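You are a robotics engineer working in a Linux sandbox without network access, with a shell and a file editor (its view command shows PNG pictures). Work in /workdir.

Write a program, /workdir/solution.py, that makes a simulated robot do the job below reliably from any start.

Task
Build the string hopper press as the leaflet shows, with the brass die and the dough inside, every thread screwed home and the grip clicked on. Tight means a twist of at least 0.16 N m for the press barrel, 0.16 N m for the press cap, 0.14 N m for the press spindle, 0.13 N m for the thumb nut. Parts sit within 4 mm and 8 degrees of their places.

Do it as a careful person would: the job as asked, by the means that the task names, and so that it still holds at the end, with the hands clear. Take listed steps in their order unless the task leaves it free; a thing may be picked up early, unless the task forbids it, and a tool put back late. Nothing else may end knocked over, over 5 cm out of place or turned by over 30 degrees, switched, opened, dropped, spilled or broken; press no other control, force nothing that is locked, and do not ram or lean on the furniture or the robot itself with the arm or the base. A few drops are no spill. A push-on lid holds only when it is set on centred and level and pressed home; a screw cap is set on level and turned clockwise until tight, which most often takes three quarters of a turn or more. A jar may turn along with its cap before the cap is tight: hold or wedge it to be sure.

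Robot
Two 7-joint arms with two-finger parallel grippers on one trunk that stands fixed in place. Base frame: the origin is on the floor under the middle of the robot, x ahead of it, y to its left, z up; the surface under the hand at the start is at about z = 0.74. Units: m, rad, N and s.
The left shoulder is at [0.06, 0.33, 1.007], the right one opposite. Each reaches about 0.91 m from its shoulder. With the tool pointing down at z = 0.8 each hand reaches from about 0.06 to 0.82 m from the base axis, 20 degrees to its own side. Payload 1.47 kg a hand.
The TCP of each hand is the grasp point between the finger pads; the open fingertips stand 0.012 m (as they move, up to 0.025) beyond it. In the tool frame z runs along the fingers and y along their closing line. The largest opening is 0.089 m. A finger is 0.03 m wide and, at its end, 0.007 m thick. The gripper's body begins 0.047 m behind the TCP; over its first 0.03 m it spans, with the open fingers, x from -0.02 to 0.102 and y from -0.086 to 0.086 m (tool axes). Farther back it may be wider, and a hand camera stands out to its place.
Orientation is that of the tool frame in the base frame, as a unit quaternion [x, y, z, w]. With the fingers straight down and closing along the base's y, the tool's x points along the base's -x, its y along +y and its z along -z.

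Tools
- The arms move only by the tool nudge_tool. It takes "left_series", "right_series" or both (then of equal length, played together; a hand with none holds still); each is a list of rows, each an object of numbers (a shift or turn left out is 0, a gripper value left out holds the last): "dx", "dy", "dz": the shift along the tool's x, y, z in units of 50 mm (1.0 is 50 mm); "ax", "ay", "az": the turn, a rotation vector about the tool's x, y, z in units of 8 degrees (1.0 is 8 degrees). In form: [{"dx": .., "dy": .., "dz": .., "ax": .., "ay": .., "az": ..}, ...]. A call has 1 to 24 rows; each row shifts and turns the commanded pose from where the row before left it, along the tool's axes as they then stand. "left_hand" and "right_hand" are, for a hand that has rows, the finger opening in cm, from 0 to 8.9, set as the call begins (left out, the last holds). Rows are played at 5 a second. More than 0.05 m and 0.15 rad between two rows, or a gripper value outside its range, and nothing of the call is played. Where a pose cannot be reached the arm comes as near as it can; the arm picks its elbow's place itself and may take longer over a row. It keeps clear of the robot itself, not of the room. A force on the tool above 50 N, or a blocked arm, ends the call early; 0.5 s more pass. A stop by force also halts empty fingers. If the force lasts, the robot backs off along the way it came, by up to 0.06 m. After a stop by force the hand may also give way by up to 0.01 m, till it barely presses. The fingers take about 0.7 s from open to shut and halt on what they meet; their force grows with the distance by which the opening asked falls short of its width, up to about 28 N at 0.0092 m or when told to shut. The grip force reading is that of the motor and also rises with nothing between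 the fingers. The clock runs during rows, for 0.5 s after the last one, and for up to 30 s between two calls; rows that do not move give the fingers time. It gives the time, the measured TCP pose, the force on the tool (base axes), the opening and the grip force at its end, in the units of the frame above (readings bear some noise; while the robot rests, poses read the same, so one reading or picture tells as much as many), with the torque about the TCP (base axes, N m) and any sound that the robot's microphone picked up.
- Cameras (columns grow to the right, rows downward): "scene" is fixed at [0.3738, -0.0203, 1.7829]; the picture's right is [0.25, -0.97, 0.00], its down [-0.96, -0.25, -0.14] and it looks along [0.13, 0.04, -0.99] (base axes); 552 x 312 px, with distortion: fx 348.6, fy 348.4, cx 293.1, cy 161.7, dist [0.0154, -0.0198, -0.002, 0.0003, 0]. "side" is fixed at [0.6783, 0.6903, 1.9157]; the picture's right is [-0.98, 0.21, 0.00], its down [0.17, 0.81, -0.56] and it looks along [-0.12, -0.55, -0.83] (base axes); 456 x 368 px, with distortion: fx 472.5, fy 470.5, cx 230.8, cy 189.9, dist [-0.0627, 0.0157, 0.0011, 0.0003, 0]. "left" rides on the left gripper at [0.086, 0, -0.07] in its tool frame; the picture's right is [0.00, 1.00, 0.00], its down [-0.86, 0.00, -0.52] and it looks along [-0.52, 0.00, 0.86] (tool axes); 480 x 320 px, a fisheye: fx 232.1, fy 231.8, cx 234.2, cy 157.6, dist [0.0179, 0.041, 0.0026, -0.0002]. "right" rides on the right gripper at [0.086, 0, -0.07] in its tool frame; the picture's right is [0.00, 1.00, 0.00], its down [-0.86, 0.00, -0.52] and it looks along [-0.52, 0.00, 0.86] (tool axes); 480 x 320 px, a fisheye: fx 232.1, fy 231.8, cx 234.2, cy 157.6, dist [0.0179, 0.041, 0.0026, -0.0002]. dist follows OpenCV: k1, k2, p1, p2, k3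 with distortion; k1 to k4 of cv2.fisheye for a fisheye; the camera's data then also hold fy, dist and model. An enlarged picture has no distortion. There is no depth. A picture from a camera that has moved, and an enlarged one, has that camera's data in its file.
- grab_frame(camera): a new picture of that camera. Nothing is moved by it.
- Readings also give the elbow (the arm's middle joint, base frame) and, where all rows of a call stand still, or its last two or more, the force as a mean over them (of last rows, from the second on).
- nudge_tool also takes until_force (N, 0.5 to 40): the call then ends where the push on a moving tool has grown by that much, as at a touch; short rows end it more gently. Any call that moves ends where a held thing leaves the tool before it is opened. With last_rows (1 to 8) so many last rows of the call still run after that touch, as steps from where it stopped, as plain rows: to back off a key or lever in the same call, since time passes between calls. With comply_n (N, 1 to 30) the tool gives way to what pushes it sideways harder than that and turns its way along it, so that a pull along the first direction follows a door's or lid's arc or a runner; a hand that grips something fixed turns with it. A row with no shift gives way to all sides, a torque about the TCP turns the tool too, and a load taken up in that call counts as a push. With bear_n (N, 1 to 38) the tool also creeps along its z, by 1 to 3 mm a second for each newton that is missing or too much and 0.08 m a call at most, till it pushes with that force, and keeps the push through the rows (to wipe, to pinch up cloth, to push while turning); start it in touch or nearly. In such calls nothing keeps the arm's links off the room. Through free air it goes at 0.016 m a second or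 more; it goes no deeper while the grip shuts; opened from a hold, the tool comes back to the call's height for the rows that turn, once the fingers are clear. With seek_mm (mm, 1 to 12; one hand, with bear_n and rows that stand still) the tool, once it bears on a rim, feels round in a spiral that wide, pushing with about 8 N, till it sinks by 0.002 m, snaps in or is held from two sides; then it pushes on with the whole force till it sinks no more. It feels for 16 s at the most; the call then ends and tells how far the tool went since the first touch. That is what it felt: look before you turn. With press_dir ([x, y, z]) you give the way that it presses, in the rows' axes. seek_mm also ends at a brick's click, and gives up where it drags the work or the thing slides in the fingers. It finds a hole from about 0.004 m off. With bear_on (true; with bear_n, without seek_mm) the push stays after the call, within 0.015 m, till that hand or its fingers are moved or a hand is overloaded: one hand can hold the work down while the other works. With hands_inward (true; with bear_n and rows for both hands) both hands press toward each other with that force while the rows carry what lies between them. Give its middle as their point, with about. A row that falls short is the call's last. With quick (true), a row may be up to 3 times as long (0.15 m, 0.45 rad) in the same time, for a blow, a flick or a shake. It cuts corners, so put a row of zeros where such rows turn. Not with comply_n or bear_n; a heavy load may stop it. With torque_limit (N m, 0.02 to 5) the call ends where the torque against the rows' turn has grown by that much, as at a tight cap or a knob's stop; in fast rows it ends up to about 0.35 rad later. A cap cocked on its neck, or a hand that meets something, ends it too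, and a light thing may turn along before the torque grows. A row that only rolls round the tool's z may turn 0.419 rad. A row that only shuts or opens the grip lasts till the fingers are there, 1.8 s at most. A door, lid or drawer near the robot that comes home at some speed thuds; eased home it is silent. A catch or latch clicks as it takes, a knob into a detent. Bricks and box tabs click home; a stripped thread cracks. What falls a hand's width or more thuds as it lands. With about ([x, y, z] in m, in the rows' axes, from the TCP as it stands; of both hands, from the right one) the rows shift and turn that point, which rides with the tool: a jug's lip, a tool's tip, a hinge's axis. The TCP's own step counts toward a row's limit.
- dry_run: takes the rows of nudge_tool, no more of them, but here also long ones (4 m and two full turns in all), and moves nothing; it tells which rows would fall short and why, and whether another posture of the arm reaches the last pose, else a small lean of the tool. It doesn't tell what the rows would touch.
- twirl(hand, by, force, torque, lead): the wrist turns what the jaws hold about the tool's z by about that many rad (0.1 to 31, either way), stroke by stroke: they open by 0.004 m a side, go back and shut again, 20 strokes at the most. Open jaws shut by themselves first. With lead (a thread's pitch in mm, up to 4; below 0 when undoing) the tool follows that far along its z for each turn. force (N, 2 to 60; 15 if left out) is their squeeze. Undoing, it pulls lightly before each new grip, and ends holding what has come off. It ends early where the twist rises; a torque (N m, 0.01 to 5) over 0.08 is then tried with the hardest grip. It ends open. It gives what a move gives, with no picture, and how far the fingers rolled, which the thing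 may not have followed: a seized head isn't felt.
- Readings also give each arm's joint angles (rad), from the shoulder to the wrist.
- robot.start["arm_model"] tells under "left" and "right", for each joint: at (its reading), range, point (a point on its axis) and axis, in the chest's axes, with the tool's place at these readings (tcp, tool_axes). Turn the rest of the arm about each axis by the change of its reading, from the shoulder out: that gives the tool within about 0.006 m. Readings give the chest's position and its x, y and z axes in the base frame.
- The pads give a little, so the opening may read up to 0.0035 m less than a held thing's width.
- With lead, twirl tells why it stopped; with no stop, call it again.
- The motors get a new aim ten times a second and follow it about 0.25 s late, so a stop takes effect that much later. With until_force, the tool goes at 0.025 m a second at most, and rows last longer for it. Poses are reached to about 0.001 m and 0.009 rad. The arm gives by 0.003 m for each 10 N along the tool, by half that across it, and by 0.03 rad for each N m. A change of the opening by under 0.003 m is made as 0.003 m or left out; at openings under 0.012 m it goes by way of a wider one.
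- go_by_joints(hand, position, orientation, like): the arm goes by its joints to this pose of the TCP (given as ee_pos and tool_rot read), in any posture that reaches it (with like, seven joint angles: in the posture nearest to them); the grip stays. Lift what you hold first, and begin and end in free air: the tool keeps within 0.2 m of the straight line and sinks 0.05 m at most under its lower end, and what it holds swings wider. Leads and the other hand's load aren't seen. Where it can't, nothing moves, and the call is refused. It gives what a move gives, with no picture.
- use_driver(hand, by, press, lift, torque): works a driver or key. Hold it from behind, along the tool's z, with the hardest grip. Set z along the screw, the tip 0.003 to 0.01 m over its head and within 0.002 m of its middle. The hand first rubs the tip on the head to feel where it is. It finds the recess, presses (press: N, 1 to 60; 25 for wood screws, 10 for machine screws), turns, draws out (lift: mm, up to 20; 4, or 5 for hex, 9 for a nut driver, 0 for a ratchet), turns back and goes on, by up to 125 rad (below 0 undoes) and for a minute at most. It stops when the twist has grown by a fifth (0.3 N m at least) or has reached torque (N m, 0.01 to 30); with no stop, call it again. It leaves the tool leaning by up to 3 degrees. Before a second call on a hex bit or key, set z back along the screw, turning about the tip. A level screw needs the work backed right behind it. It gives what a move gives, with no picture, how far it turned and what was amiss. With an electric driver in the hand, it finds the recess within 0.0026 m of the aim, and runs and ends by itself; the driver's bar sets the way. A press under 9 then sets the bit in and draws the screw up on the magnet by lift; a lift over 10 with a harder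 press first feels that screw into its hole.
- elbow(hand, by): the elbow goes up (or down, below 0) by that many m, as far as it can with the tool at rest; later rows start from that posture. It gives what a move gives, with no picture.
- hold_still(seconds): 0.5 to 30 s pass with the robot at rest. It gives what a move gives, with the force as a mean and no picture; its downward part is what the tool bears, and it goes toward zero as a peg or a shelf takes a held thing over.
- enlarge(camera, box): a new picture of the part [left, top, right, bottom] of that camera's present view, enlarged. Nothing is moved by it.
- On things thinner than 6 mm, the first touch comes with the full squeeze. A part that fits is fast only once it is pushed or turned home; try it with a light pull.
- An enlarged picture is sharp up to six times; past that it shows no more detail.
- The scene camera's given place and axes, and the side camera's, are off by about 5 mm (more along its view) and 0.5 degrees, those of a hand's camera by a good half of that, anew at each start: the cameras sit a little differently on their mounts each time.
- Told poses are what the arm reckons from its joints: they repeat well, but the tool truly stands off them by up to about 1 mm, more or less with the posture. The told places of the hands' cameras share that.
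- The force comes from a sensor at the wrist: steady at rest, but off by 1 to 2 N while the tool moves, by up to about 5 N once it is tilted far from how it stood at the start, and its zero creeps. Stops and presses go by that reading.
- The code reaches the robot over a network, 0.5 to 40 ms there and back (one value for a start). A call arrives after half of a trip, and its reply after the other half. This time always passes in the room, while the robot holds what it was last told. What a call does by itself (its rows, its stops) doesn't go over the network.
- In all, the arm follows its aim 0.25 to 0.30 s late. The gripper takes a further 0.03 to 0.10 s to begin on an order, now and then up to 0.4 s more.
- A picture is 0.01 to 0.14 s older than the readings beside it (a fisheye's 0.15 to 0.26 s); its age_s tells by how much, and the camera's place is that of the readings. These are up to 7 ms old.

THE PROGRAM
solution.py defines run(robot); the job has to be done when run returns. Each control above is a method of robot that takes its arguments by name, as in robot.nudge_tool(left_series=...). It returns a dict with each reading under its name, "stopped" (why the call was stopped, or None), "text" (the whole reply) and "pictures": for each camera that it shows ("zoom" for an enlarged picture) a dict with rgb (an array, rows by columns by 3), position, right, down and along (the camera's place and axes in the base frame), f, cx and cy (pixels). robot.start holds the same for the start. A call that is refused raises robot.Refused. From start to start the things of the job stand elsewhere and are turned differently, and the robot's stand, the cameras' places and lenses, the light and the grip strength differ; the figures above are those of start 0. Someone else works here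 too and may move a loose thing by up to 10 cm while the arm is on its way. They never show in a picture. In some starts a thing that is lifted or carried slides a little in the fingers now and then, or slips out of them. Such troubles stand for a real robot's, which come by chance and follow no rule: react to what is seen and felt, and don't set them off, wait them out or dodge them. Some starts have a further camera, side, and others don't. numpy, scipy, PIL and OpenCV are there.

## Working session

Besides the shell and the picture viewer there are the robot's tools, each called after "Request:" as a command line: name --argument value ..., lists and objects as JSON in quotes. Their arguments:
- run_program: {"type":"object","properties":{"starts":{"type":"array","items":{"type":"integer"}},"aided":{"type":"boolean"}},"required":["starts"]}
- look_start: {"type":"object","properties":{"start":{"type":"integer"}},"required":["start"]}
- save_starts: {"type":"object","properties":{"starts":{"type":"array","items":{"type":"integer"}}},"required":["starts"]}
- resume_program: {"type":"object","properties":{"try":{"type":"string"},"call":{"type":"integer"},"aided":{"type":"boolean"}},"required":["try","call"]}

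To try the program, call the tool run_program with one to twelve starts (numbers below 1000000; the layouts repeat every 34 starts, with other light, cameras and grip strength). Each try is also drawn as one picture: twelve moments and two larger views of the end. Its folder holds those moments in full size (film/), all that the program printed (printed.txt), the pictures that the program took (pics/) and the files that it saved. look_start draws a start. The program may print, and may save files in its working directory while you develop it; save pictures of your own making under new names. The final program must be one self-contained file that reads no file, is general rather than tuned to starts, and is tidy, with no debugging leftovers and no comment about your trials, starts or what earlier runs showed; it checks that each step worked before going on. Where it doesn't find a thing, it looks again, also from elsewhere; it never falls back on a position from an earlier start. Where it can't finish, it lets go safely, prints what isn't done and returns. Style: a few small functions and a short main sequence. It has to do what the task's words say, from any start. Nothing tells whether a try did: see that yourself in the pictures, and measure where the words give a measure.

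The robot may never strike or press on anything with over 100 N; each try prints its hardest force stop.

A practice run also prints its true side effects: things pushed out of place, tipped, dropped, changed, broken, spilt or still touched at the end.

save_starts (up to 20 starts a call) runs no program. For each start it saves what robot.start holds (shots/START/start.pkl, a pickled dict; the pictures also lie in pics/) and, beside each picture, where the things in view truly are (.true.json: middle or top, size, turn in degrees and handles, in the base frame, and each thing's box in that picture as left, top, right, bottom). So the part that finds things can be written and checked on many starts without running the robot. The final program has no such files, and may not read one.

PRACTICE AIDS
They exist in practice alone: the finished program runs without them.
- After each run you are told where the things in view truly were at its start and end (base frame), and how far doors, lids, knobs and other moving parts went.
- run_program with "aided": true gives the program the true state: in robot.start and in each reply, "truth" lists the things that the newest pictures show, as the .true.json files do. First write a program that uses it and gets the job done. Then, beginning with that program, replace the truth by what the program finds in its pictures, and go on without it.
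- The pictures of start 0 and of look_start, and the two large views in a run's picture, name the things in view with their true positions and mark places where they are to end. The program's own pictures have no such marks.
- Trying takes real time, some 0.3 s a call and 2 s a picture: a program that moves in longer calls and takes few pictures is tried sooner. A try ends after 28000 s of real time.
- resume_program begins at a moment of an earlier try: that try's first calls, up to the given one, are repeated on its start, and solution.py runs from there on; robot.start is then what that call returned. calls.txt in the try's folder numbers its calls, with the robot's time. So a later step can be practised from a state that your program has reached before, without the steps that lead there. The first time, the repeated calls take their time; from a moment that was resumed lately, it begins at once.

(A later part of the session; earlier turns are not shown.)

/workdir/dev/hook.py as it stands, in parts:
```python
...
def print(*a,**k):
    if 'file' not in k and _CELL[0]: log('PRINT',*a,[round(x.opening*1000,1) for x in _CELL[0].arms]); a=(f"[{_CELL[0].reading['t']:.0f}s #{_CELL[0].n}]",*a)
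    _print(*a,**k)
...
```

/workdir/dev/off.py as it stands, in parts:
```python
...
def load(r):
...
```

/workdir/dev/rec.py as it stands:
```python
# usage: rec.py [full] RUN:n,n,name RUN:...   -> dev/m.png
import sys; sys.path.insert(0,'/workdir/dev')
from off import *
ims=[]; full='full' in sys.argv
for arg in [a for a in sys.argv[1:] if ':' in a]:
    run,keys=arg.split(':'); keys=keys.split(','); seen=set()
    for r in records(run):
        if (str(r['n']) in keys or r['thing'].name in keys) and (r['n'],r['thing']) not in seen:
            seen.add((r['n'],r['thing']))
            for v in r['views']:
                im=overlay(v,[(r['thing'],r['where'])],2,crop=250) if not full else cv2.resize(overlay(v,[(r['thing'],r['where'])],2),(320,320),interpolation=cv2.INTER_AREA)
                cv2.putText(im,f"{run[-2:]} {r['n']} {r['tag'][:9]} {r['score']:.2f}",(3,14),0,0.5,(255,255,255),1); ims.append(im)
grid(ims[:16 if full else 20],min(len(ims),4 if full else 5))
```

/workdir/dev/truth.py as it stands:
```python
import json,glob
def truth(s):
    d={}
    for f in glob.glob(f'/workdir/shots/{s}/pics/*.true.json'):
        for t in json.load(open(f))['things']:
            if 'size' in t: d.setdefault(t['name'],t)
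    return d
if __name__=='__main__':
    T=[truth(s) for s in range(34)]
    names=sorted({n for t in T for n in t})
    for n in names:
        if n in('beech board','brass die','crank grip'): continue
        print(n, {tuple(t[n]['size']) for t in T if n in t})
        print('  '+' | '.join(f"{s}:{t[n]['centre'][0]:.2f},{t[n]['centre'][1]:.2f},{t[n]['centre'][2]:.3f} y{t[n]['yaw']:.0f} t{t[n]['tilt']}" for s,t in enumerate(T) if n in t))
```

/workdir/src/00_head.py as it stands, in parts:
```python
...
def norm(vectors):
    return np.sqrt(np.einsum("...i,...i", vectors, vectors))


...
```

Request:
run_program --starts '[13,14,15,18,19,20,23]' --aided true

```text
start 13: the program ran to its end; ended at 1176 s after 495 calls; force stops 0; side effects: none; picture: runs/031_start13/film.png
truly, at the start (base frame, m): press stand middle [0.641, 0.001, 0.796], turned 78.0 degrees; brass die middle [0.544, 0.156, 0.757], turned -172.0 degrees; rice dough roll middle [0.655, 0.274, 0.772], turned -56.0 degrees; press piston middle [0.608, 0.143, 0.76], turned 90.0 degrees; press crank middle [0.598, -0.328, 0.752], turned 35.0 degrees; press barrel middle [0.698, 0.143, 0.792], turned 90.0 degrees; press cap middle [0.595, -0.169, 0.767], turned -167.0 degrees; press spindle middle [0.73, -0.18, 0.762], turned 62.0 degrees; thumb nut middle [0.728, -0.282, 0.759], turned 3.0 degrees; crank grip middle [0.63, -0.235, 0.761], turned 111.0 degrees; steel star die middle [0.523, 0.238, 0.757], turned 90.0 degrees; beech board middle [0.613, 0.003, 0.757], turned -90.0 degrees
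truly, at the end (base frame, m): press stand middle [0.624, -0.014, 0.796], turned 79.0 degrees; brass die middle [0.624, -0.014, 0.843], turned -156.0 degrees; rice dough roll middle [0.625, -0.014, 0.872], turned -52.0 degrees; press piston middle [0.624, -0.014, 0.904], turned 103.0 degrees; press crank middle [0.598, -0.001, 0.979], turned 155.0 degrees; press barrel middle [0.624, -0.014, 0.873], turned 80.0 degrees; press cap middle [0.624, -0.014, 0.92], turned -166.0 degrees; press spindle middle [0.624, -0.014, 0.953], turned 156.0 degrees; thumb nut middle [0.624, -0.014, 0.988], turned -13.0 degrees; crank grip middle [0.571, 0.011, 0.992], turned 114.0 degrees
[115s #76] Trouble: the fingers missed the brass die
[449s #246] Trouble: stopped in row 5 (right hand): the held thing left the tool; the commanded pose is now the measured one

start 14: the program ran to its end; ended at 1103 s after 451 calls; force stops 0; side effects: none; picture: runs/031_start14/film.png
truly, at the start (base frame, m): press stand middle [0.672, -0.048, 0.796], turned 89.0 degrees; brass die middle [0.479, 0.093, 0.757], turned 166.0 degrees; rice dough roll middle [0.66, 0.273, 0.762], turned -54.0 degrees; press piston middle [0.627, 0.137, 0.76], turned -9.0 degrees; press crank middle [0.53, -0.215, 0.762], turned -52.0 degrees; press barrel middle [0.724, 0.095, 0.777], turned -42.0 degrees; press cap middle [0.603, -0.187, 0.767], turned 90.0 degrees; press spindle middle [0.685, -0.241, 0.762], turned 67.0 degrees; thumb nut middle [0.651, -0.318, 0.759], turned 123.0 degrees; crank grip middle [0.578, -0.343, 0.761], turned -174.0 degrees; steel star die middle [0.523, 0.188, 0.757], turned 90.0 degrees; beech board middle [0.613, -0.047, 0.757], turned -90.0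 degrees
truly, at the end (base frame, m): press stand middle [0.621, -0.046, 0.796], turned 89.0 degrees; brass die middle [0.621, -0.046, 0.843], turned -137.0 degrees; rice dough roll middle [0.619, -0.045, 0.872], turned -55.0 degrees; press piston middle [0.621, -0.046, 0.904], turned -15.0 degrees; press crank middle [0.608, -0.02, 0.979], turned 116.0 degrees; press barrel middle [0.621, -0.046, 0.873], turned -120.0 degrees; press cap middle [0.621, -0.046, 0.92], turned 95.0 degrees; press spindle middle [0.621, -0.046, 0.953], turned 118.0 degrees; thumb nut middle [0.621, -0.046, 0.988], turned 125.0 degrees; crank grip middle [0.595, 0.006, 0.992], turned -102.0 degrees

start 15: the program ran to its end; ended at 1176 s after 481 calls; force stops 0; side effects: none; picture: runs/031_start15/film.png
truly, at the start (base frame, m): press stand middle [0.605, 0.033, 0.796], turned -87.0 degrees; brass die middle [0.538, 0.178, 0.757], turned -128.0 degrees; rice dough roll middle [0.668, 0.273, 0.772], turned 112.0 degrees; press piston middle [0.734, 0.064, 0.76], turned -6.0 degrees; press crank middle [0.467, -0.147, 0.762], turned 26.0 degrees; press barrel middle [0.67, 0.203, 0.777], turned 122.0 degrees; press cap middle [0.602, -0.107, 0.767], turned 93.0 degrees; press spindle middle [0.729, -0.009, 0.762], turned -116.0 degrees; thumb nut middle [0.727, -0.224, 0.759], turned -38.0 degrees; crank grip middle [0.608, -0.263, 0.761], turned 117.0 degrees; steel star die middle [0.503, 0.263, 0.757], turned 93.0 degrees; green napkin middle [0.588, -0.564, 0.763], its own corners [[0.603, -0.567, 0.741], [0.621, -0.46, 0.741], [0.556, -0.495, 0.754], [0.571, -0.683, 0.741]], 23% lying open; beech board middle [0.605, 0.033, 0.757], turned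 -87.0 degrees
truly, at the end (base frame, m): press stand middle [0.595, 0.025, 0.796], turned -87.0 degrees; brass die middle [0.594, 0.024, 0.843], turned -113.0 degrees; rice dough roll middle [0.596, 0.024, 0.872], turned 79.0 degrees; press piston middle [0.595, 0.024, 0.904], turned -42.0 degrees; press crank middle [0.584, 0.051, 0.979], turned 112.0 degrees; press barrel middle [0.595, 0.025, 0.873], turned 104.0 degrees; press cap middle [0.595, 0.025, 0.92], turned 100.0 degrees; press spindle middle [0.595, 0.025, 0.953], turned 113.0 degrees; thumb nut middle [0.595, 0.025, 0.988], turned -21.0 degrees; crank grip middle [0.572, 0.078, 0.992], turned 161.0 degrees

start 18: the program ran to its end; ended at 1502 s after 704 calls; force stops 0; side effects: none; picture: runs/031_start18/film.png
truly, at the start (base frame, m): press stand middle [0.663, 0.103, 0.796], turned -90.0 degrees; brass die middle [0.564, 0.266, 0.757], turned 121.0 degrees; rice dough roll middle [0.756, 0.385, 0.772], turned -47.0 degrees; press piston middle [0.665, 0.264, 0.76], turned -111.0 degrees; press crank middle [0.544, -0.097, 0.762], turned -22.0 degrees; press barrel middle [0.768, 0.249, 0.777], turned 83.0 degrees; press cap middle [0.647, -0.045, 0.767], turned -62.0 degrees; press spindle middle [0.779, 0.026, 0.762], turned 145.0 degrees; thumb nut middle [0.758, -0.212, 0.749], turned -36.0 degrees; crank grip middle [0.806, -0.151, 0.761], turned -138.0 degrees; steel star die middle [0.573, 0.338, 0.757], turned 90.0 degrees; beech board middle [0.663, 0.103, 0.757], turned -90.0 degrees
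truly, at the end (base frame, m): press stand middle [0.583, 0.057, 0.796], turned -89.0 degrees; brass die middle [0.583, 0.056, 0.843], turned 116.0 degrees; rice dough roll middle [0.581, 0.057, 0.872], turned -102.0 degrees; press piston middle [0.583, 0.057, 0.904], turned -146.0 degrees; press crank middle [0.557, 0.045, 0.979], turned -156.0 degrees; press barrel middle [0.583, 0.057, 0.873], turned -86.0 degrees; press cap middle [0.583, 0.057, 0.92], turned -50.0 degrees; press spindle middle [0.583, 0.057, 0.953], turned 24.0 degrees; thumb nut middle [0.583, 0.057, 0.988], turned -48.0 degrees; crank grip middle [0.975, -0.305, 0.751], turned -58.0 degrees
[1038s #422] Trouble: the grip is not where it was
[1081s #447] Trouble: no way to take hold of the grip
[1139s #481] Trouble: no way to take hold of the grip
[1183s #506] Trouble: no way to take hold of the grip
[1219s #529] Trouble: no way to take hold of the grip
[1254s #552] Trouble: no way to take hold of the grip
[1296s #576] Trouble: no way to take hold of the grip
[1336s #601] Trouble: no way to take hold of the grip
[1373s #624] Trouble: no way to take hold of the grip
[1410s #647] Trouble: no way to take hold of the grip
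[1444s #670] Trouble: no way to take hold of the grip
[1502s #704] Trouble: no way to take hold of the grip
[1502s #704] Not done: grip

start 19: the program ran to its end; ended at 1196 s after 471 calls; force stops 0; side effects: none; picture: runs/031_start19/film.png
truly, at the start (base frame, m): press stand middle [0.663, 0.053, 0.796], turned -90.0 degrees; brass die middle [0.598, 0.188, 0.757], turned 1.0 degrees; rice dough roll middle [0.679, 0.278, 0.772], turned -22.0 degrees; press piston middle [0.658, 0.193, 0.76], turned 90.0 degrees; press crank middle [0.661, -0.191, 0.762], turned -161.0 degrees; press barrel middle [0.748, 0.193, 0.792], turned 90.0 degrees; press cap middle [0.653, -0.087, 0.767], turned 90.0 degrees; press spindle middle [0.71, -0.089, 0.762], turned 30.0 degrees; thumb nut middle [0.76, -0.238, 0.759], turned -155.0 degrees; crank grip middle [0.712, -0.278, 0.751], turned -74.0 degrees; steel star die middle [0.573, 0.288, 0.757], turned 90.0 degrees; beech board middle [0.663, 0.053, 0.757], turned -90.0 degrees
truly, at the end (base frame, m): press stand middle [0.603, 0.022, 0.796], turned -89.0 degrees; brass die middle [0.603, 0.022, 0.843], turned -19.0 degrees; rice dough roll middle [0.602, 0.023, 0.872], turned -48.0 degrees; press piston middle [0.604, 0.021, 0.904], turned 77.0 degrees; press crank middle [0.58, 0.005, 0.979], turned -145.0 degrees; press barrel middle [0.603, 0.022, 0.873], turned 69.0 degrees; press cap middle [0.603, 0.022, 0.92], turned 111.0 degrees; press spindle middle [0.603, 0.022, 0.953], turned 126.0 degrees; thumb nut middle [0.603, 0.022, 0.988], turned -171.0 degrees; crank grip middle [0.556, -0.012, 0.992], turned 140.0 degrees
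[358s #182] Trouble: the fingers missed the piston

start 20: the program ran to its end; ended at 1430 s after 624 calls; force stops 0; side effects: none; picture: runs/031_start20/film.png
truly, at the start (base frame, m): press stand middle [0.613, 0.053, 0.796], turned -90.0 degrees; brass die middle [0.494, 0.205, 0.757], turned 63.0 degrees; rice dough roll middle [0.606, 0.286, 0.772], turned -178.0 degrees; press piston middle [0.74, 0.053, 0.76], turned 121.0 degrees; press crank middle [0.662, -0.193, 0.762], turned -9.0 degrees; press barrel middle [0.729, 0.193, 0.777], turned -144.0 degrees; press cap middle [0.599, -0.117, 0.767], turned 73.0 degrees; press spindle middle [0.752, -0.042, 0.762], turned -143.0 degrees; thumb nut middle [0.609, -0.242, 0.759], turned -22.0 degrees; crank grip middle [0.487, -0.141, 0.761], turned 144.0 degrees; steel star die middle [0.523, 0.288, 0.757], turned 90.0 degrees; beech board middle [0.613, 0.053, 0.757], turned -90.0 degrees
truly, at the end (base frame, m): press stand middle [0.59, 0.038, 0.796], turned -90.0 degrees; brass die middle [0.59, 0.037, 0.843], turned 71.0 degrees; rice dough roll middle [0.589, 0.037, 0.872], turned 90.0 degrees; press piston middle [0.59, 0.038, 0.904], turned 144.0 degrees; press crank middle [0.565, 0.05, 0.979], turned 153.0 degrees; press barrel middle [0.59, 0.038, 0.873], turned -96.0 degrees; press cap middle [0.59, 0.038, 0.92], turned 60.0 degrees; press spindle middle [0.59, 0.038, 0.953], turned -26.0 degrees; thumb nut middle [0.59, 0.038, 0.988], turned 14.0 degrees; crank grip middle [0.539, 0.064, 0.992], turned 139.0 degrees
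[111s #70] Trouble: the brass die is not where it was
[219s #134] Trouble: the brass die is not where it was
[472s #248] Trouble: stopped (left hand): the held thing left the tool; the commanded pose is now the measured one
[529s #276] Trouble: stopped (left hand): the held thing left the tool; the commanded pose is now the measured one

start 23: the program ran to its end; ended at 1169 s after 455 calls; force stops 0; side effects: none; picture: runs/031_start23/film.png
truly, at the start (base frame, m): press stand middle [0.663, 0.053, 0.796], turned -90.0 degrees; brass die middle [0.533, 0.195, 0.757], turned -55.0 degrees; rice dough roll middle [0.767, 0.313, 0.772], turned -155.0 degrees; press piston middle [0.656, 0.211, 0.76], turned -141.0 degrees; press crank middle [0.592, -0.2, 0.762], turned 85.0 degrees; press barrel middle [0.748, 0.193, 0.792], turned 90.0 degrees; press cap middle [0.675, -0.132, 0.767], turned -108.0 degrees; press spindle middle [0.742, -0.133, 0.762], turned 140.0 degrees; thumb nut middle [0.772, -0.203, 0.759], turned 92.0 degrees; crank grip middle [0.771, -0.303, 0.751], turned 116.0 degrees; steel star die middle [0.573, 0.288, 0.757], turned 90.0 degrees
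truly, at the end (base frame, m): press stand middle [0.605, 0.017, 0.796], turned -91.0 degrees; brass die middle [0.605, 0.017, 0.843], turned -97.0 degrees; rice dough roll middle [0.604, 0.017, 0.872], turned -172.0 degrees; press piston middle [0.605, 0.017, 0.904], turned -153.0 degrees; press crank middle [0.584, 0.037, 0.979], turned 136.0 degrees; press barrel middle [0.605, 0.017, 0.873], turned 69.0 degrees; press cap middle [0.605, 0.017, 0.92], turned -91.0 degrees; press spindle middle [0.605, 0.017, 0.953], turned 47.0 degrees; thumb nut middle [0.605, 0.017, 0.988], turned 80.0 degrees; crank grip middle [0.563, 0.057, 0.992], turned -102.0 degrees
```

```bash
cd /workdir; grep -n "grip" runs/031_start18/log.txt | cut -c1-250 | head -24; echo; sed -n '1,/#134/p' runs/031_start20/log.txt | cut -c1-230 | tail -32; export OMP_NUM_THREADS=1; python dev/rec.py full 031_start18:grip
```

```text
3:[51s #42] recognise s die 0.95 [-1.1 -0.6  0.5]; arrel 0.85 [-0.6 -1.9 -0.2]; dough 0.91 [-0.5  0.3  0.5]; iston 1.02 [-1.2  0.3 -0.7]; cap 0.88 [-0.4  0.2 -2.7]; indle 0.80 [-0.9  0.5  0.8]; crank 0.95 [-1.4 -0.7 -1.7]; b nut 0.88 [-0.2  0.5 -1.4]
166:[1024s #410] mount grip
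168:[1038s #422]   seen grip [-0.47, -0.47, -0.47, -0.47, -0.48, -0.47, -0.47, -0.47] [ 814.8 -140.7  765.6] tilt 103.4 yaw 143 moved [-0.5 -2.   1.8] ERR [-170.   151.    10.7]
169:[1038s #422] PRINT Trouble: the grip is not where it was [88.4, 88.0]
172:[1056s #434] recognise grip 0.91 [-2.3  0.4  3.9]; r die 0.92  FOUND ['star die', 'grip'] cpu 1
173:[1056s #434] mount grip
175:[1070s #446]   seen grip [0.81, 0.39, 0.42, 0.82, 0.72, 0.82, 0.71, 0.81, 0.81, 0.82, 0.56, 0.55, 0.55] [ 959.  -313.9  749.6] tilt 87.6 yaw 122 moved [ 0.8 -0.4 -4.5] ERR [-1.5  0.  -0.7]
176:[1070s #446] plan_hold right grip none cpu 6
177:[1081s #447] plan_hold left grip none cpu 3
178:[1081s #447] PRINT Trouble: no way to take hold of the grip [88.4, 88.0]
182:[1111s #467] recognise grip 0.93 [-0.2 -0.9 -0.2]; r die 0.94  FOUND ['star die', 'grip'] cpu 2
183:[1111s #467] mount grip
185:[1132s #480]   seen grip [0.76, 0.33, 0.28, 0.67, 0.67, 0.76, 0.67, 0.77, 0.76, 0.76, 0.51, 0.51, 0.5] [ 959.3 -314.2  749.7] tilt 87.7 yaw 122 moved [-1.   0.6 -0.5] ERR [-1.2 -0.2 -0.6]
186:[1132s #480] plan_hold right grip none cpu 3
187:[1139s #481] plan_hold left grip none cpu 3
188:[1139s #481] PRINT Trouble: no way to take hold of the grip [88.4, 88.0]
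191:[1155s #491] recognise grip 0.90 [-1.7  0.9  3.9]; r die 0.92  FOUND ['star die', 'grip'] cpu 1
192:[1155s #491] mount grip
194:[1175s #505]   seen grip [0.79, 0.39, 0.8, 0.38, 0.7, 0.7, 0.7, 0.8, 0.81, 0.8, 0.57, 0.56, 0.56] [ 958.9 -314.   750.1] tilt 87.5 yaw 122 moved [-0.  -0.9 -4.1] ERR [-1.7  0.  -0.2]
195:[1175s #505] plan_hold right grip none cpu 3
196:[1183s #506] plan_hold left grip none cpu 3
197:[1183s #506] PRINT Trouble: no way to take hold of the grip [88.4, 88.0]
200:[1197s #516] recognise grip 0.90 [-1.9  0.9  4. ]; r die 0.92  FOUND ['star die', 'grip'] cpu 1
201:[1197s #516] mount grip

[101s #66]   seen brass die [0.53, 0.49, 0.87, 0.22, 0.33, 0.19, 0.56, 0.89, 0.88, 0.88, 0.56, 0.56, 0.56] [493.7 204.9 749.7] tilt 0.3 yaw -18 moved [ -3.8   1.1 -10.2] ERR [ 0.8 -0.1 -0.3]
[101s #66] plan_hold left brass die cost 1.6 w 48/60 lean 0 slant 0 tip [ 0.  -0.   7.1] cpu 5
[101s #66] plan_seat left [590.2  37.7 835.7] tilt 0.0 yaw 0 cpu 0
[111s #70]   fit approach brass die 0.02 moved [ 0.3  0.1 -0. ] turned [ 0. -0. -0.] ERR [-36.9  34.   -0.3]
[111s #70] PRINT Trouble: the brass die is not where it was [59.2, 88.8]
[111s #70] clear_hands
[116s #72] survey
[128s #82] recognise s die 0.84 [ 3.3 -0.6  5.3]; arrel 0.89 [0.5 1.3 1. ]; dough 0.87 [-0.8  1.8  1.3]; iston 0.93 [ 1.2  0.9 -1. ]; cap 1.03 [-0.7 -0.2  1.6]; indle 0.87 [ 1.2 -0.3  0.2]; crank 1.17 [ 1.  -0.5 -1.2]; b nut 0.82 
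[128s #82] mount brass die
[154s #89]   seen brass die [0.73, 0.96, 0.73, 0.7, 0.96, 0.7, 0.74, 0.96, 0.96, 0.96, 0.74, 0.74, 0.73] [531.2 171.  749.3] tilt 0.1 yaw 17 moved [-3.1  0.5 -6. ] ERR [ 0.2 -0.1 -0.7]
[154s #89] plan_hold left brass die cost 1.6 w 48/60 lean 0 slant 0 tip [-0.   0.   7.1] cpu 3
[154s #89] plan_seat left [590.2  37.7 835.7] tilt 0.0 yaw -60 cpu 0
[162s #93]   fit approach brass die 0.91 moved [ 0.  -0.2  0. ] turned [-0.1 -0.  -0. ] ERR [ 0.3 -0.3 -0.7]
[167s #96] grasp left w 47.2 f 27.8 cpu 0
[168s #97] plan_seat left [590.2  37.7 835.7] tilt 0.0 yaw 30 cpu 0
[168s #97] set_on left
[171s #101]   fit measure_load brass die 0.90 moved [-0.2 -0.5 -0.2] turned [-0.4 -0.   0. ] ERR [ 1.2 -0.5 -0.6] truth tilt 0
[171s #102]   fit measure_press stand 1.19 moved [ 0.1 -0.   0. ] turned [ 0. -0.  0.] ERR [ 0.3 -0.3 -0.3]
[179s #106]   stop nudge_tool stopped in row 14 (left hand): the force on the tool changed
[179s #106] lower left True off [ 0.4 -1.  -0.2] force [0.7 0.  0.2] cpu 0
[188s #114]   seen brass die [0.77, 0.65] [590.   37.3 835.5] tilt 0.1 yaw 30 moved [-0.3 -0.3 -0.2] ERR [ 0.   0.3 -0.5]
[188s #114]   upright brass die 0.79 [590.   37.4 835.6] tilt 0.0 yaw 29 ERR [-0.   0.3 -0.4]
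[188s #114] mount barrel
[198s #121]   seen barrel [0.91, 0.51, 0.19, 0.17, 0.14, 0.25, 0.38, 0.91, 0.91, 0.6, 0.32, 0.41, 0.39] [767.9 210.5 780.4] tilt 94.1 yaw -56 moved [-0.5 -0.8 -0.5] ERR [-0.   0.5  0.4]
[198s #121] plan_hold left barrel cost 3.5 w 49/61 lean 19 slant 75 tip [ -0.  -14.   39.5] cpu 4
[198s #121] plan_seat left [590.   37.4 836.2] tilt 0.0 yaw -31 cpu 0
[208s #125]   fit approach barrel 0.87 moved [ 0.2  0.4 -0.1] turned [-0.1  0.2  0. ] ERR [0.2 0.9 0.4]
[212s #128] grasp left w 48.9 f 28.1 cpu 0
[214s #129] plan_seat left [590.   37.4 836.2] tilt 0.0 yaw -31 cpu 0
[214s #129] set_on left
[219s #133]   fit measure_load barrel 0.87 moved [-0.6 -1.1  0.1] turned [-0.1 -0.2 -0. ] ERR [-0.3  0.4  0.2] truth tilt 0
[219s #134]   fit measure_press brass die 0.20 moved [ 0.2  0.6 -0. ] turned [-0. -0. -0.] ERR [ 0.2  1.  -0.4]
```

View /workdir/runs/031_start18/film.png

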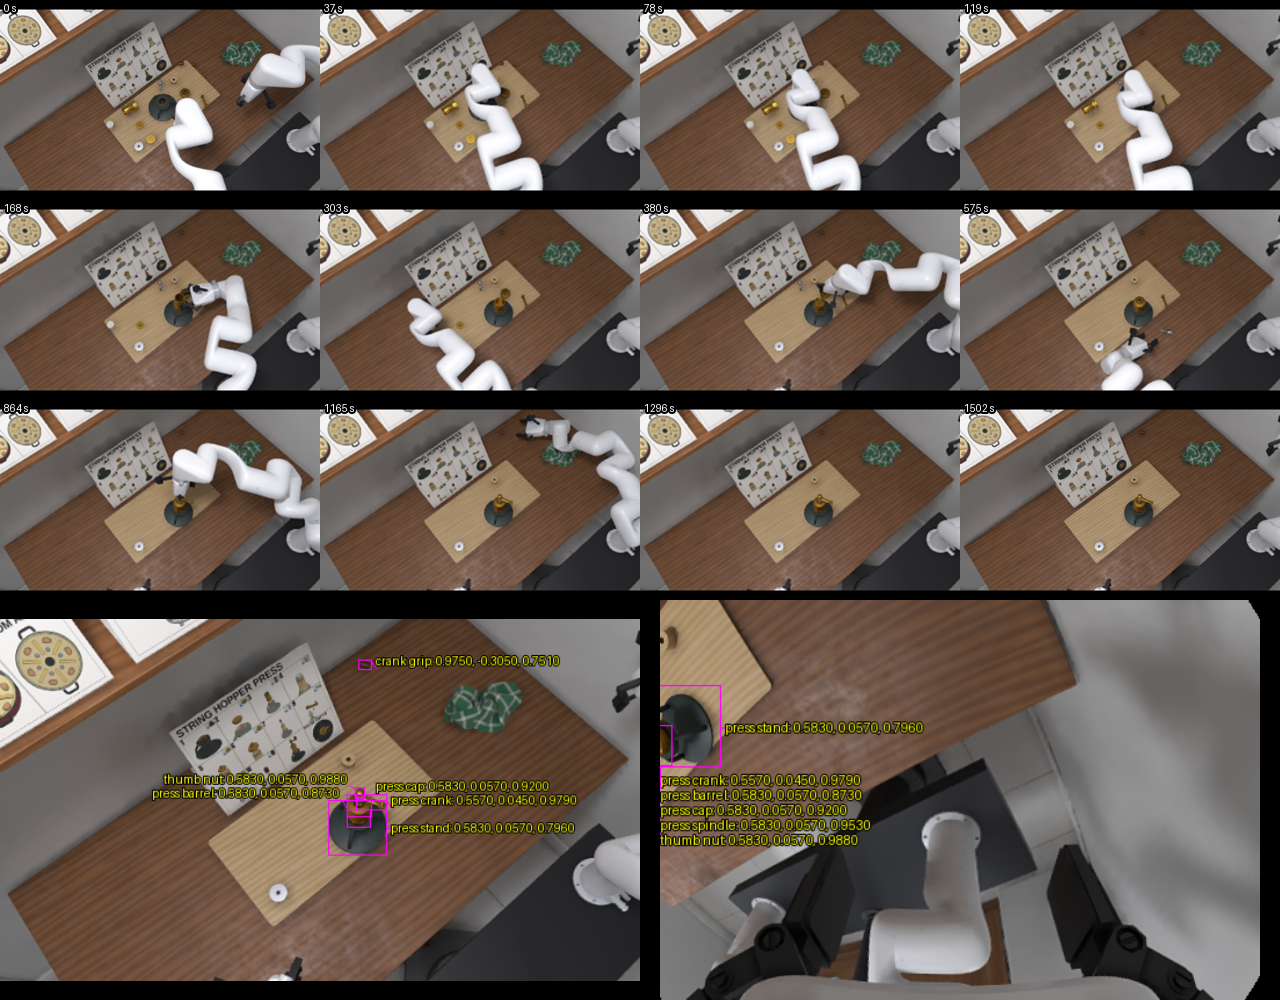

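```bash
cd /workdir && ls runs/031_start18/film | head -20; ls runs/031_start18/pics | head -5; python - <<'EOF'
from PIL import Image, ImageDraw
import glob
F=sorted(glob.glob('runs/031_start18/film/*'))[:12]
M=Image.new('RGB',(4*320,3*280))
for k,f in enumerate(F):
    im=Image.open(f).convert('RGB'); w,h=im.size
    c=im.crop((int(w*.5),int(h*.08),int(w*.5)+int(w*.2),int(h*.08)+int(w*.175))).resize((320,280),Image.LANCZOS); ImageDraw.Draw(c).text((3,3),f.split('/')[-1]); M.paste(c,(k%4*320,k//4*280))
M.save('dev/m2.png')
EOF
```

```text
00_0s.png
01_37s.png
02_78s.png
03_119s.png
04_168s.png
05_303s.png
06_380s.png
07_575s.png
08_864s.png
09_1165s.png
10_1296s.png
11_1502s.png
000_left.json
000_left.png
000_right.json
000_right.png
000_scene.json
```

View /workdir/dev/m2.png

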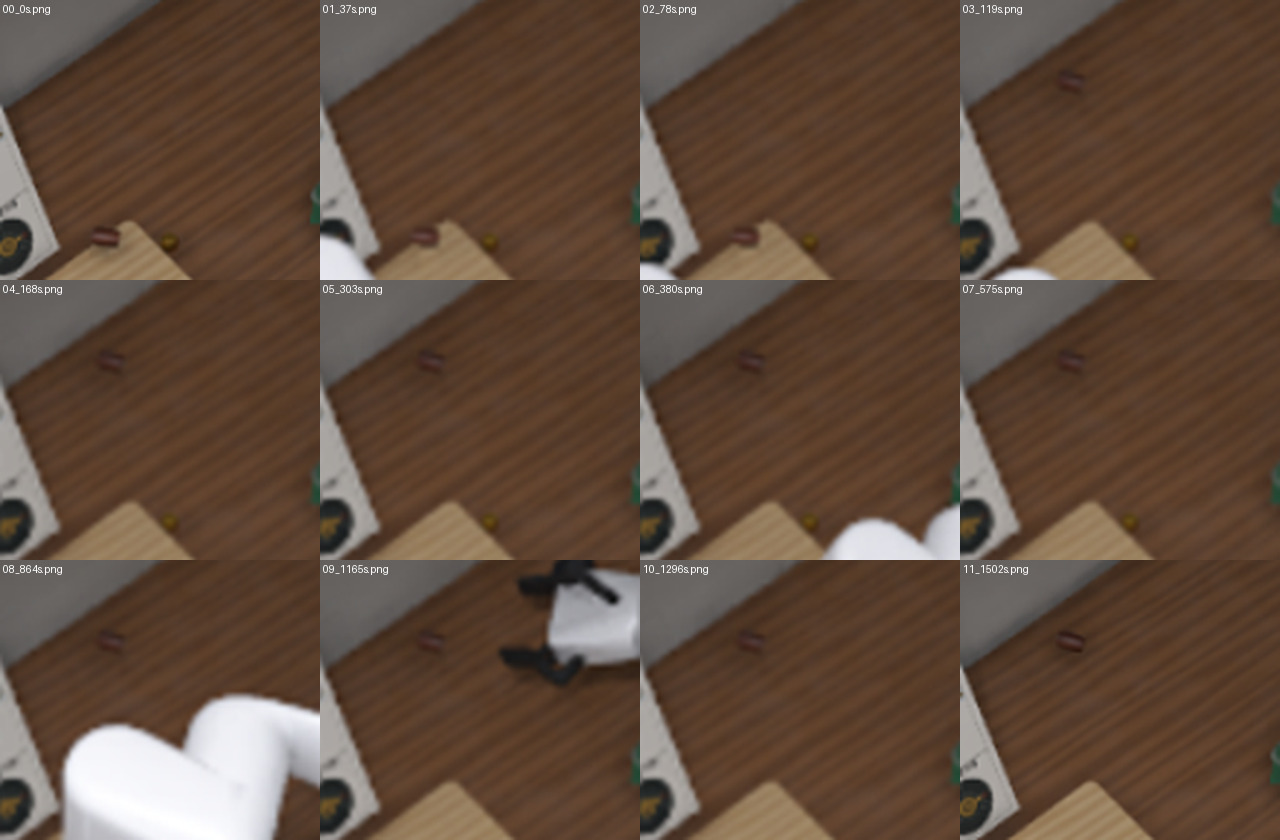

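```bash
cd /workdir && ls runs/031_start18/pics | grep -c true; ls runs/031_start18/pics | wc -l; sed -n 1,22p runs/031_start18/log.txt | cut -c1-420; python - <<'EOF'
import pickle,glob,sys,numpy as np
sys.path.insert(0,'dev')
from truth import truth
TN={'barrel':'press barrel','dough':'rice dough roll','spindle':'press spindle','grip':'crank grip'}
for f in sorted(glob.glob('runs/028_*/rec.pkl')+glob.glob('runs/03[01]_*/rec.pkl')):
    s=int(f.split('start')[1].split('/')[0]); T=truth(s); R=pickle.load(open(f,'rb')); out=[]
    for k,n in TN.items():
        r=[r for r in R if r['thing']==k and r['truth'] and r['tag']=='inspect']
        if r and n in T: out.append(f"{k} {np.linalg.norm(np.array(r[0]['truth']['centre'])-T[n]['centre'])*1000:.0f}")
    print(s,out)
EOF
```

```text
0
354
[32s #26]   fit calibrate stand 1.52 moved [-0.4  0.  -0.3] turned [-0.  0. -0.] ERR [-1.  -0.1 -0.3]
[51s #42]   fit calibrate stand 1.61 moved [1.  0.1 0.2] turned [-0.  0. -0.] ERR [ 0.   0.1 -0.1]
[51s #42] recognise s die 0.95 [-1.1 -0.6  0.5]; arrel 0.85 [-0.6 -1.9 -0.2]; dough 0.91 [-0.5  0.3  0.5]; iston 1.02 [-1.2  0.3 -0.7]; cap 0.88 [-0.4  0.2 -2.7]; indle 0.80 [-0.9  0.5  0.8]; crank 0.95 [-1.4 -0.7 -1.7]; b nut 0.88 [-0.2  0.5 -1.4]; grip 0.82 [-0.6 -1.  -1.2]; r die 0.92  FOUND ['piston', 'brass die', 'crank', 'star die', 'dough', 'cap', 'thumb nut', 'barrel', 'grip', 'spindle'] cpu 18
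[51s #42] mount brass die
[51s #42] plan_hold left stand cost 1.7 w 49/61 lean 0 slant 0 tip [-0. -0. 81.] cpu 1
[74s #46]   fit approach stand 1.18 moved [-0.1  0.2 -0.1] turned [0.  0.1 0. ] ERR [-0.1  0.2 -0.3]
[79s #49] grasp left w 48.4 f 28.1 cpu 0
[91s #58]   seen stand [1.0] [583.   56.9 750. ] tilt 0.0 yaw 1 moved [ 0.6 -1.   0.2] ERR [-0.  -0.1  0. ]
[98s #64]   seen brass die [0.88, 0.59, 0.51, 0.53, 0.52, 0.52, 0.59, 0.89, 0.9, 0.89, 0.59, 0.59, 0.59] [562.6 265.5 750.5] tilt 0.1 yaw 156 moved [-0.3  0.   0.1] ERR [0.6 0.5 0.5]
[98s #64] plan_hold left brass die cost 1.6 w 48/60 lean 0 slant 0 tip [-0.   0.   7.1] cpu 5
[98s #64] plan_seat left [583.   56.9 836. ] tilt 0.0 yaw 150 cpu 0
[109s #68]   fit approach brass die 0.87 moved [-0.8 -0.8 -0.1] turned [-0.1  0.1 -0. ] ERR [-0.2 -0.4  0.4]
[114s #71] grasp left w 47.6 f 28.0 cpu 0
[116s #72] plan_seat left [583.   56.9 836. ] tilt 0.0 yaw 150 cpu 0
[116s #72] set_on left
[118s #75]   fit measure_load brass die 0.87 moved [ 0.8  0.3 -1. ] turned [ 0.4 -0.4  0. ] ERR [-0.   0.7 -0.3] truth tilt 1
[118s #76]   fit measure_press stand 1.44 moved [ 0.2  0.4 -0.1] turned [ 0. -0. -0.] ERR [ 0.2  0.3 -0. ]
[126s #80]   stop nudge_tool stopped in row 15 (left hand): the force on the tool changed
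[126s #80] lower left True off [ 0.2 -0.5 -0.5] force [-0.1  0.2  0.3] cpu 0
[135s #88]   seen brass die [0.78, 0.61] [583.2  56.4 835.6] tilt 0.3 yaw 149 moved [ 0.  -0.9 -0.4] ERR [ 0.2 -0.6 -0.4]
[135s #88]   upright brass die 0.78 [583.2  56.4 835.6] tilt 0.0 yaw 151 ERR [ 0.2 -0.6 -0.4]
[135s #88] mount barrel
10 ['barrel 1', 'dough 0', 'spindle 1', 'grip 0']
11 ['barrel 7', 'dough 0', 'spindle 10', 'grip 2']
16 ['barrel 8', 'dough 0', 'spindle 3', 'grip 0']
21 ['barrel 45', 'dough 0', 'spindle 0', 'grip 3']
22 []
24 ['barrel 0', 'dough 0', 'spindle 0', 'grip 0']
9 ['barrel 8', 'dough 0', 'spindle 3', 'grip 1']
12 ['barrel 7', 'dough 0', 'spindle 11', 'grip 1']
22 ['barrel 8', 'dough 96', 'spindle 4', 'grip 2']
25 ['barrel 1', 'dough 1', 'spindle 0', 'grip 0']
28 ['barrel 9', 'dough 0', 'spindle 3', 'grip 2']
30 ['barrel 8', 'dough 1', 'spindle 3', 'grip 2']
32 ['barrel 0', 'dough 0', 'spindle 1', 'grip 0']
33 ['barrel 7', 'dough 0', 'spindle 4', 'grip 0']
13 ['barrel 0', 'dough 0', 'spindle 2', 'grip 1']
14 ['barrel 1', 'dough 0', 'spindle 1', 'grip 0']
15 ['barrel 0', 'dough 0', 'spindle 1', 'grip 0']
18 ['barrel 8', 'dough 2', 'spindle 3', 'grip 229']
19 ['barrel 0', 'dough 0', 'spindle 2', 'grip 0']
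20 ['barrel 8', 'dough 1', 'spindle 3', 'grip 1']
23 ['barrel 2', 'dough 2', 'spindle 3', 'grip 0']
```

```bash
cd /workdir && cat > solution.py <<'EOF'
def run(robot):
    for k in range(9):
        r = robot.grab_frame(camera="scene")
        T = {t["name"]: t for t in r["truth"]}
        print(round(r["t"]) if "t" in r else k, [(n[-5:], T[n]["centre"], T[n].get("yaw")) for n in ("crank grip", "beech board") if n in T])
        robot.hold_still(seconds=30)
EOF
python - <<'EOF'
import sys,numpy as np
sys.path.insert(0,'dev')
from truth import truth
for s in range(34):
    T=truth(s); B=T.get('beech board')
    if not B: print(s,'no board'); continue
    a=np.radians(B['yaw']+90); R=np.array([[np.cos(a),np.sin(a)],[-np.sin(a),np.cos(a)]]); out=[]
    for n in ('crank grip','press barrel','rice dough roll','press spindle'):
        if n in T:
            p=R@(np.array(T[n]['centre'][:2])-B['centre'][:2]); d=min(.15-abs(p[0]),.3-abs(p[1]))
            if -0.012<d<0.03 and 45<T[n].get('tilt',0)<135: out.append(f"{n} edge {d*1000:.0f} at {p.round(3)} yaw {T[n]['yaw']}")
    if out: print(s,out)
EOF
```

```text
0 ['crank grip edge 19 at [-0.061 -0.281] yaw -31.0']
2 no board
3 ['crank grip edge 18 at [-0.058 -0.282] yaw 147.0']
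5 ['crank grip edge 19 at [-0.067 -0.281] yaw -24.0']
7 ['press spindle edge 11 at [ 0.139 -0.149] yaw 6.0']
8 no board
9 ['crank grip edge 11 at [ 0.139 -0.233] yaw -115.0', 'press spindle edge 18 at [ 0.132 -0.084] yaw -175.0']
11 no board
14 ['crank grip edge 4 at [-0.035 -0.296] yaw -174.0']
15 ['crank grip edge 4 at [-0.012 -0.296] yaw 117.0', 'press spindle edge 28 at [ 0.122 -0.048] yaw -116.0']
16 ['press barrel edge 22 at [0.128 0.145] yaw -93.0', 'press spindle edge 7 at [0.143 0.028] yaw -164.0']
17 no board
18 ['crank grip edge 7 at [ 0.143 -0.254] yaw -138.0']
20 ['crank grip edge 24 at [-0.126 -0.194] yaw 144.0', 'press spindle edge 11 at [ 0.139 -0.095] yaw -143.0']
23 no board
24 ['press spindle edge 27 at [ 0.123 -0.067] yaw -11.0']
25 no board
26 no board
27 ['crank grip edge 28 at [ 0.122 -0.22 ] yaw 96.0', 'press barrel edge 27 at [0.123 0.147] yaw 170.0', 'press spindle edge 21 at [ 0.129 -0.042] yaw 176.0']
28 no board
29 ['press spindle edge 9 at [ 0.141 -0.027] yaw 1.0']
31 ['crank grip edge 12 at [-0.138 -0.21 ] yaw 2.0']
32 ['press spindle edge 16 at [ 0.134 -0.15 ] yaw -31.0']
33 no board
```

Request:
run_program --starts '[18,52]' --aided true

```text
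start 18: the program ran to its end; ended at 275 s after 18 calls; force stops 0; side effects: none; picture: runs/032_start18/film.png
truly, at the start (base frame, m): press stand middle [0.663, 0.103, 0.796], turned -90.0 degrees; brass die middle [0.564, 0.266, 0.757], turned 121.0 degrees; rice dough roll middle [0.756, 0.385, 0.772], turned -47.0 degrees; press piston middle [0.665, 0.264, 0.76], turned -111.0 degrees; press crank middle [0.544, -0.097, 0.762], turned -22.0 degrees; press barrel middle [0.768, 0.249, 0.777], turned 83.0 degrees; press cap middle [0.647, -0.045, 0.767], turned -62.0 degrees; press spindle middle [0.779, 0.026, 0.762], turned 145.0 degrees; thumb nut middle [0.758, -0.212, 0.749], turned -36.0 degrees; crank grip middle [0.806, -0.151, 0.761], turned -138.0 degrees; steel star die middle [0.573, 0.338, 0.757], turned 90.0 degrees; beech board middle [0.663, 0.103, 0.757], turned -90.0 degrees
truly, at the end (base frame, m): press stand middle [0.663, 0.103, 0.796], turned -90.0 degrees; brass die middle [0.564, 0.266, 0.757], turned 121.0 degrees; rice dough roll middle [0.756, 0.385, 0.772], turned -47.0 degrees; press piston middle [0.665, 0.264, 0.76], turned -111.0 degrees; press crank middle [0.544, -0.097, 0.762], turned -22.0 degrees; press barrel middle [0.768, 0.249, 0.777], turned 83.0 degrees; press cap middle [0.647, -0.045, 0.767], turned -62.0 degrees; press spindle middle [0.779, 0.026, 0.762], turned 145.0 degrees; thumb nut middle [0.758, -0.212, 0.749], turned -36.0 degrees; crank grip middle [0.806, -0.151, 0.761], turned -138.0 degrees; steel star die middle [0.573, 0.338, 0.757], turned 90.0 degrees; beech board middle [0.663, 0.103, 0.757], turned -90.0 degrees
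0 [(' grip', [0.806, -0.151, 0.761], -138.0), ('board', [0.663, 0.103, 0.757], -90.0)]
1 [(' grip', [0.806, -0.151, 0.761], -138.0), ('board', [0.663, 0.103, 0.757], -90.0)]
2 [(' grip', [0.806, -0.151, 0.761], -138.0), ('board', [0.663, 0.103, 0.757], -90.0)]
3 [(' grip', [0.806, -0.151, 0.761], -138.0), ('board', [0.663, 0.103, 0.757], -90.0)]
4 [(' grip', [0.806, -0.151, 0.761], -138.0), ('board', [0.663, 0.103, 0.757], -90.0)]
5 [(' grip', [0.806, -0.151, 0.761], -138.0), ('board', [0.663, 0.103, 0.757], -90.0)]
6 [(' grip', [0.806, -0.151, 0.761], -138.0), ('board', [0.663, 0.103, 0.757], -90.0)]
7 [(' grip', [0.806, -0.151, 0.761], -138.0), ('board', [0.663, 0.103, 0.757], -90.0)]
8 [(' grip', [0.806, -0.151, 0.761], -138.0), ('board', [0.663, 0.103, 0.757], -90.0)]

start 52: the program ran to its end; ended at 275 s after 18 calls; force stops 0; side effects: none; picture: runs/032_start52/film.png
truly, at the start (base frame, m): press stand middle [0.663, 0.103, 0.796], turned -90.0 degrees; brass die middle [0.564, 0.266, 0.757], turned 121.0 degrees; rice dough roll middle [0.756, 0.385, 0.772], turned -47.0 degrees; press piston middle [0.665, 0.264, 0.76], turned -111.0 degrees; press crank middle [0.544, -0.097, 0.762], turned -22.0 degrees; press barrel middle [0.768, 0.249, 0.777], turned 83.0 degrees; press cap middle [0.647, -0.045, 0.767], turned -62.0 degrees; press spindle middle [0.779, 0.026, 0.762], turned 145.0 degrees; thumb nut middle [0.758, -0.212, 0.749], turned -36.0 degrees; crank grip middle [0.806, -0.151, 0.761], turned -138.0 degrees
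truly, at the end (base frame, m): press stand middle [0.663, 0.103, 0.796], turned -90.0 degrees; brass die middle [0.564, 0.266, 0.757], turned 121.0 degrees; rice dough roll middle [0.756, 0.385, 0.772], turned -47.0 degrees; press piston middle [0.665, 0.264, 0.76], turned -111.0 degrees; press crank middle [0.544, -0.097, 0.762], turned -22.0 degrees; press barrel middle [0.768, 0.249, 0.777], turned 83.0 degrees; press cap middle [0.647, -0.045, 0.767], turned -62.0 degrees; press spindle middle [0.779, 0.026, 0.762], turned 145.0 degrees; thumb nut middle [0.758, -0.212, 0.749], turned -36.0 degrees; crank grip middle [0.806, -0.151, 0.761], turned -138.0 degrees
0 [(' grip', [0.806, -0.151, 0.761], -138.0)]
1 [(' grip', [0.806, -0.151, 0.761], -138.0)]
2 [(' grip', [0.806, -0.151, 0.761], -138.0)]
3 [(' grip', [0.806, -0.151, 0.761], -138.0)]
4 [(' grip', [0.806, -0.151, 0.761], -138.0)]
5 [(' grip', [0.806, -0.151, 0.761], -138.0)]
6 [(' grip', [0.806, -0.151, 0.761], -138.0)]
7 [(' grip', [0.806, -0.151, 0.761], -138.0)]
8 [(' grip', [0.806, -0.151, 0.761], -138.0)]
```

```bash
cd /workdir && sed -n 44,56p runs/031_start18/calls.txt; cat > solution.py <<'EOF'
import numpy as np
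from scipy.spatial.transform import Rotation
def run(robot):
    def show(tag):
        r = robot.grab_frame(camera="scene")
        T = {t["name"]: t for t in r["truth"]}
        print(tag, [(n[-5:], T[n]["centre"], T[n].get("yaw")) for n in ("crank grip", "beech board", "press barrel", "press spindle", "press stand") if n in T])
    show("start")
    robot.hold_still(seconds=10); show("held 10")
    r=robot.hold_still(seconds=20); show("held 30")
    R=Rotation.from_quat(r["left_tool_rot"]).as_matrix()
    d=R.T@np.array([-0.08,-0.046,0])/0.05/40
    for k in range(4):
        r=robot.nudge_tool(left_series=[dict(dx=d[0],dy=d[1],dz=d[2])]*10); show(f"drag {k} {r['left_contact_force']}")
    robot.hold_still(seconds=10); show("after")
EOF
```

```text
44 73.8 s go_by_joints
45 74.5 s nudge_tool
46 74.5 s enlarge
47 75.3 s nudge_tool
48 77.7 s nudge_tool
49 78.8 s nudge_tool
50 81.9 s nudge_tool
51 83.5 s nudge_tool
52 86.2 s nudge_tool
53 87.8 s go_by_joints
54 88.9 s nudge_tool
55 88.9 s enlarge
56 90.6 s go_by_joints
```

Request:
resume_program --try "031_start18" --call 49 --aided true

```text
start 18: the program ran to its end; ended at 131 s after 15 calls; force stops 0; side effects: press stand is still touched; picture: runs/033_start18/film.png
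truly, at the start (base frame, m): press stand middle [0.663, 0.103, 0.796], turned -90.0 degrees; brass die middle [0.564, 0.266, 0.757], turned 121.0 degrees; rice dough roll middle [0.756, 0.385, 0.772], turned -47.0 degrees; press piston middle [0.665, 0.264, 0.76], turned -111.0 degrees; press crank middle [0.544, -0.097, 0.762], turned -22.0 degrees; press barrel middle [0.768, 0.249, 0.777], turned 83.0 degrees; press cap middle [0.647, -0.045, 0.767], turned -62.0 degrees; press spindle middle [0.779, 0.026, 0.762], turned 145.0 degrees; thumb nut middle [0.758, -0.212, 0.749], turned -36.0 degrees; crank grip middle [0.806, -0.151, 0.761], turned -138.0 degrees; steel star die middle [0.573, 0.338, 0.757], turned 90.0 degrees; beech board middle [0.663, 0.103, 0.757], turned -90.0 degrees
truly, at the end (base frame, m): press stand middle [0.589, 0.062, 0.796], turned -89.0 degrees; brass die middle [0.562, 0.265, 0.757], turned 121.0 degrees; rice dough roll middle [0.754, 0.384, 0.772], turned -47.0 degrees; press piston middle [0.663, 0.263, 0.76], turned -111.0 degrees; press crank middle [0.542, -0.098, 0.762], turned -22.0 degrees; press barrel middle [0.775, 0.247, 0.777], turned 7.0 degrees; press cap middle [0.645, -0.046, 0.767], turned -62.0 degrees; press spindle middle [0.779, 0.028, 0.762], turned 85.0 degrees; thumb nut middle [0.758, -0.212, 0.749], turned -36.0 degrees; crank grip middle [0.975, -0.305, 0.751], turned -58.0 degrees; beech board middle [0.661, 0.102, 0.757], turned -90.0 degrees; steel star die middle [0.571, 0.337, 0.757], turned 90.0 degrees; string hopper press leaflet middle [0.933, 0.103, 0.873], turned -90.0 degrees
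start [(' grip', [0.824, -0.17, 0.755], -55.0), ('board', [0.663, 0.103, 0.757], -90.0), ('arrel', [0.769, 0.249, 0.777], 60.0), ('indle', [0.781, 0.029, 0.762], 90.0), ('stand', [0.663, 0.103, 0.796], -90.0)]
held 10 [(' grip', [0.975, -0.305, 0.751], -58.0), ('board', [0.663, 0.103, 0.757], -90.0), ('arrel', [0.776, 0.248, 0.777], 8.0), ('indle', [0.781, 0.029, 0.762], 90.0), ('stand', [0.663, 0.103, 0.796], -90.0)]
held 30 [(' grip', [0.975, -0.305, 0.751], -58.0), ('board', [0.663, 0.103, 0.757], -90.0), ('arrel', [0.776, 0.248, 0.777], 8.0), ('indle', [0.781, 0.029, 0.762], 90.0), ('stand', [0.663, 0.103, 0.796], -90.0)]
drag 0 [11.0, 6.5, 0.0] [(' grip', [0.975, -0.305, 0.751], -58.0), ('board', [0.663, 0.103, 0.757], -90.0), ('arrel', [0.776, 0.247, 0.777], 8.0), ('indle', [0.78, 0.029, 0.762], 90.0), ('stand', [0.649, 0.097, 0.796], -89.0)]
drag 1 [10.2, 7.1, -0.1] [(' grip', [0.975, -0.305, 0.751], -58.0), ('board', [0.662, 0.103, 0.757], -90.0), ('arrel', [0.776, 0.247, 0.777], 8.0), ('indle', [0.78, 0.029, 0.762], 88.0), ('stand', [0.629, 0.086, 0.796], -89.0)]
drag 2 [9.3, 6.7, 0.4] [(' grip', [0.975, -0.305, 0.751], -58.0), ('board', [0.662, 0.102, 0.757], -90.0), ('arrel', [0.775, 0.247, 0.777], 7.0), ('indle', [0.78, 0.029, 0.762], 86.0), ('stand', [0.608, 0.074, 0.796], -89.0)]
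drag 3 [9.8, 6.0, 0.0] [(' grip', [0.975, -0.305, 0.751], -58.0), ('board', [0.661, 0.102, 0.757], -90.0), ('arrel', [0.775, 0.247, 0.777], 7.0), ('indle', [0.78, 0.029, 0.762], 85.0), ('stand', [0.589, 0.062, 0.796], -89.0)]
after [(' grip', [0.975, -0.305, 0.751], -58.0), ('board', [0.661, 0.102, 0.757], -90.0), ('arrel', [0.775, 0.247, 0.777], 7.0), ('indle', [0.779, 0.028, 0.762], 85.0), ('stand', [0.589, 0.062, 0.796], -89.0)]
```

```bash
cd /workdir && cat > solution.py <<'EOF'
def run(robot):
    def show(tag):
        r = robot.grab_frame(camera="scene")
        T = {t["name"]: t for t in r["truth"]}
        print(tag, [(n[-5:], T[n]["centre"], T[n].get("yaw")) for n in ("crank grip", "press barrel", "press spindle") if n in T])
    show("start")
    robot.hold_still(seconds=10); show("held 10")
EOF
```

```text
(no output)
```

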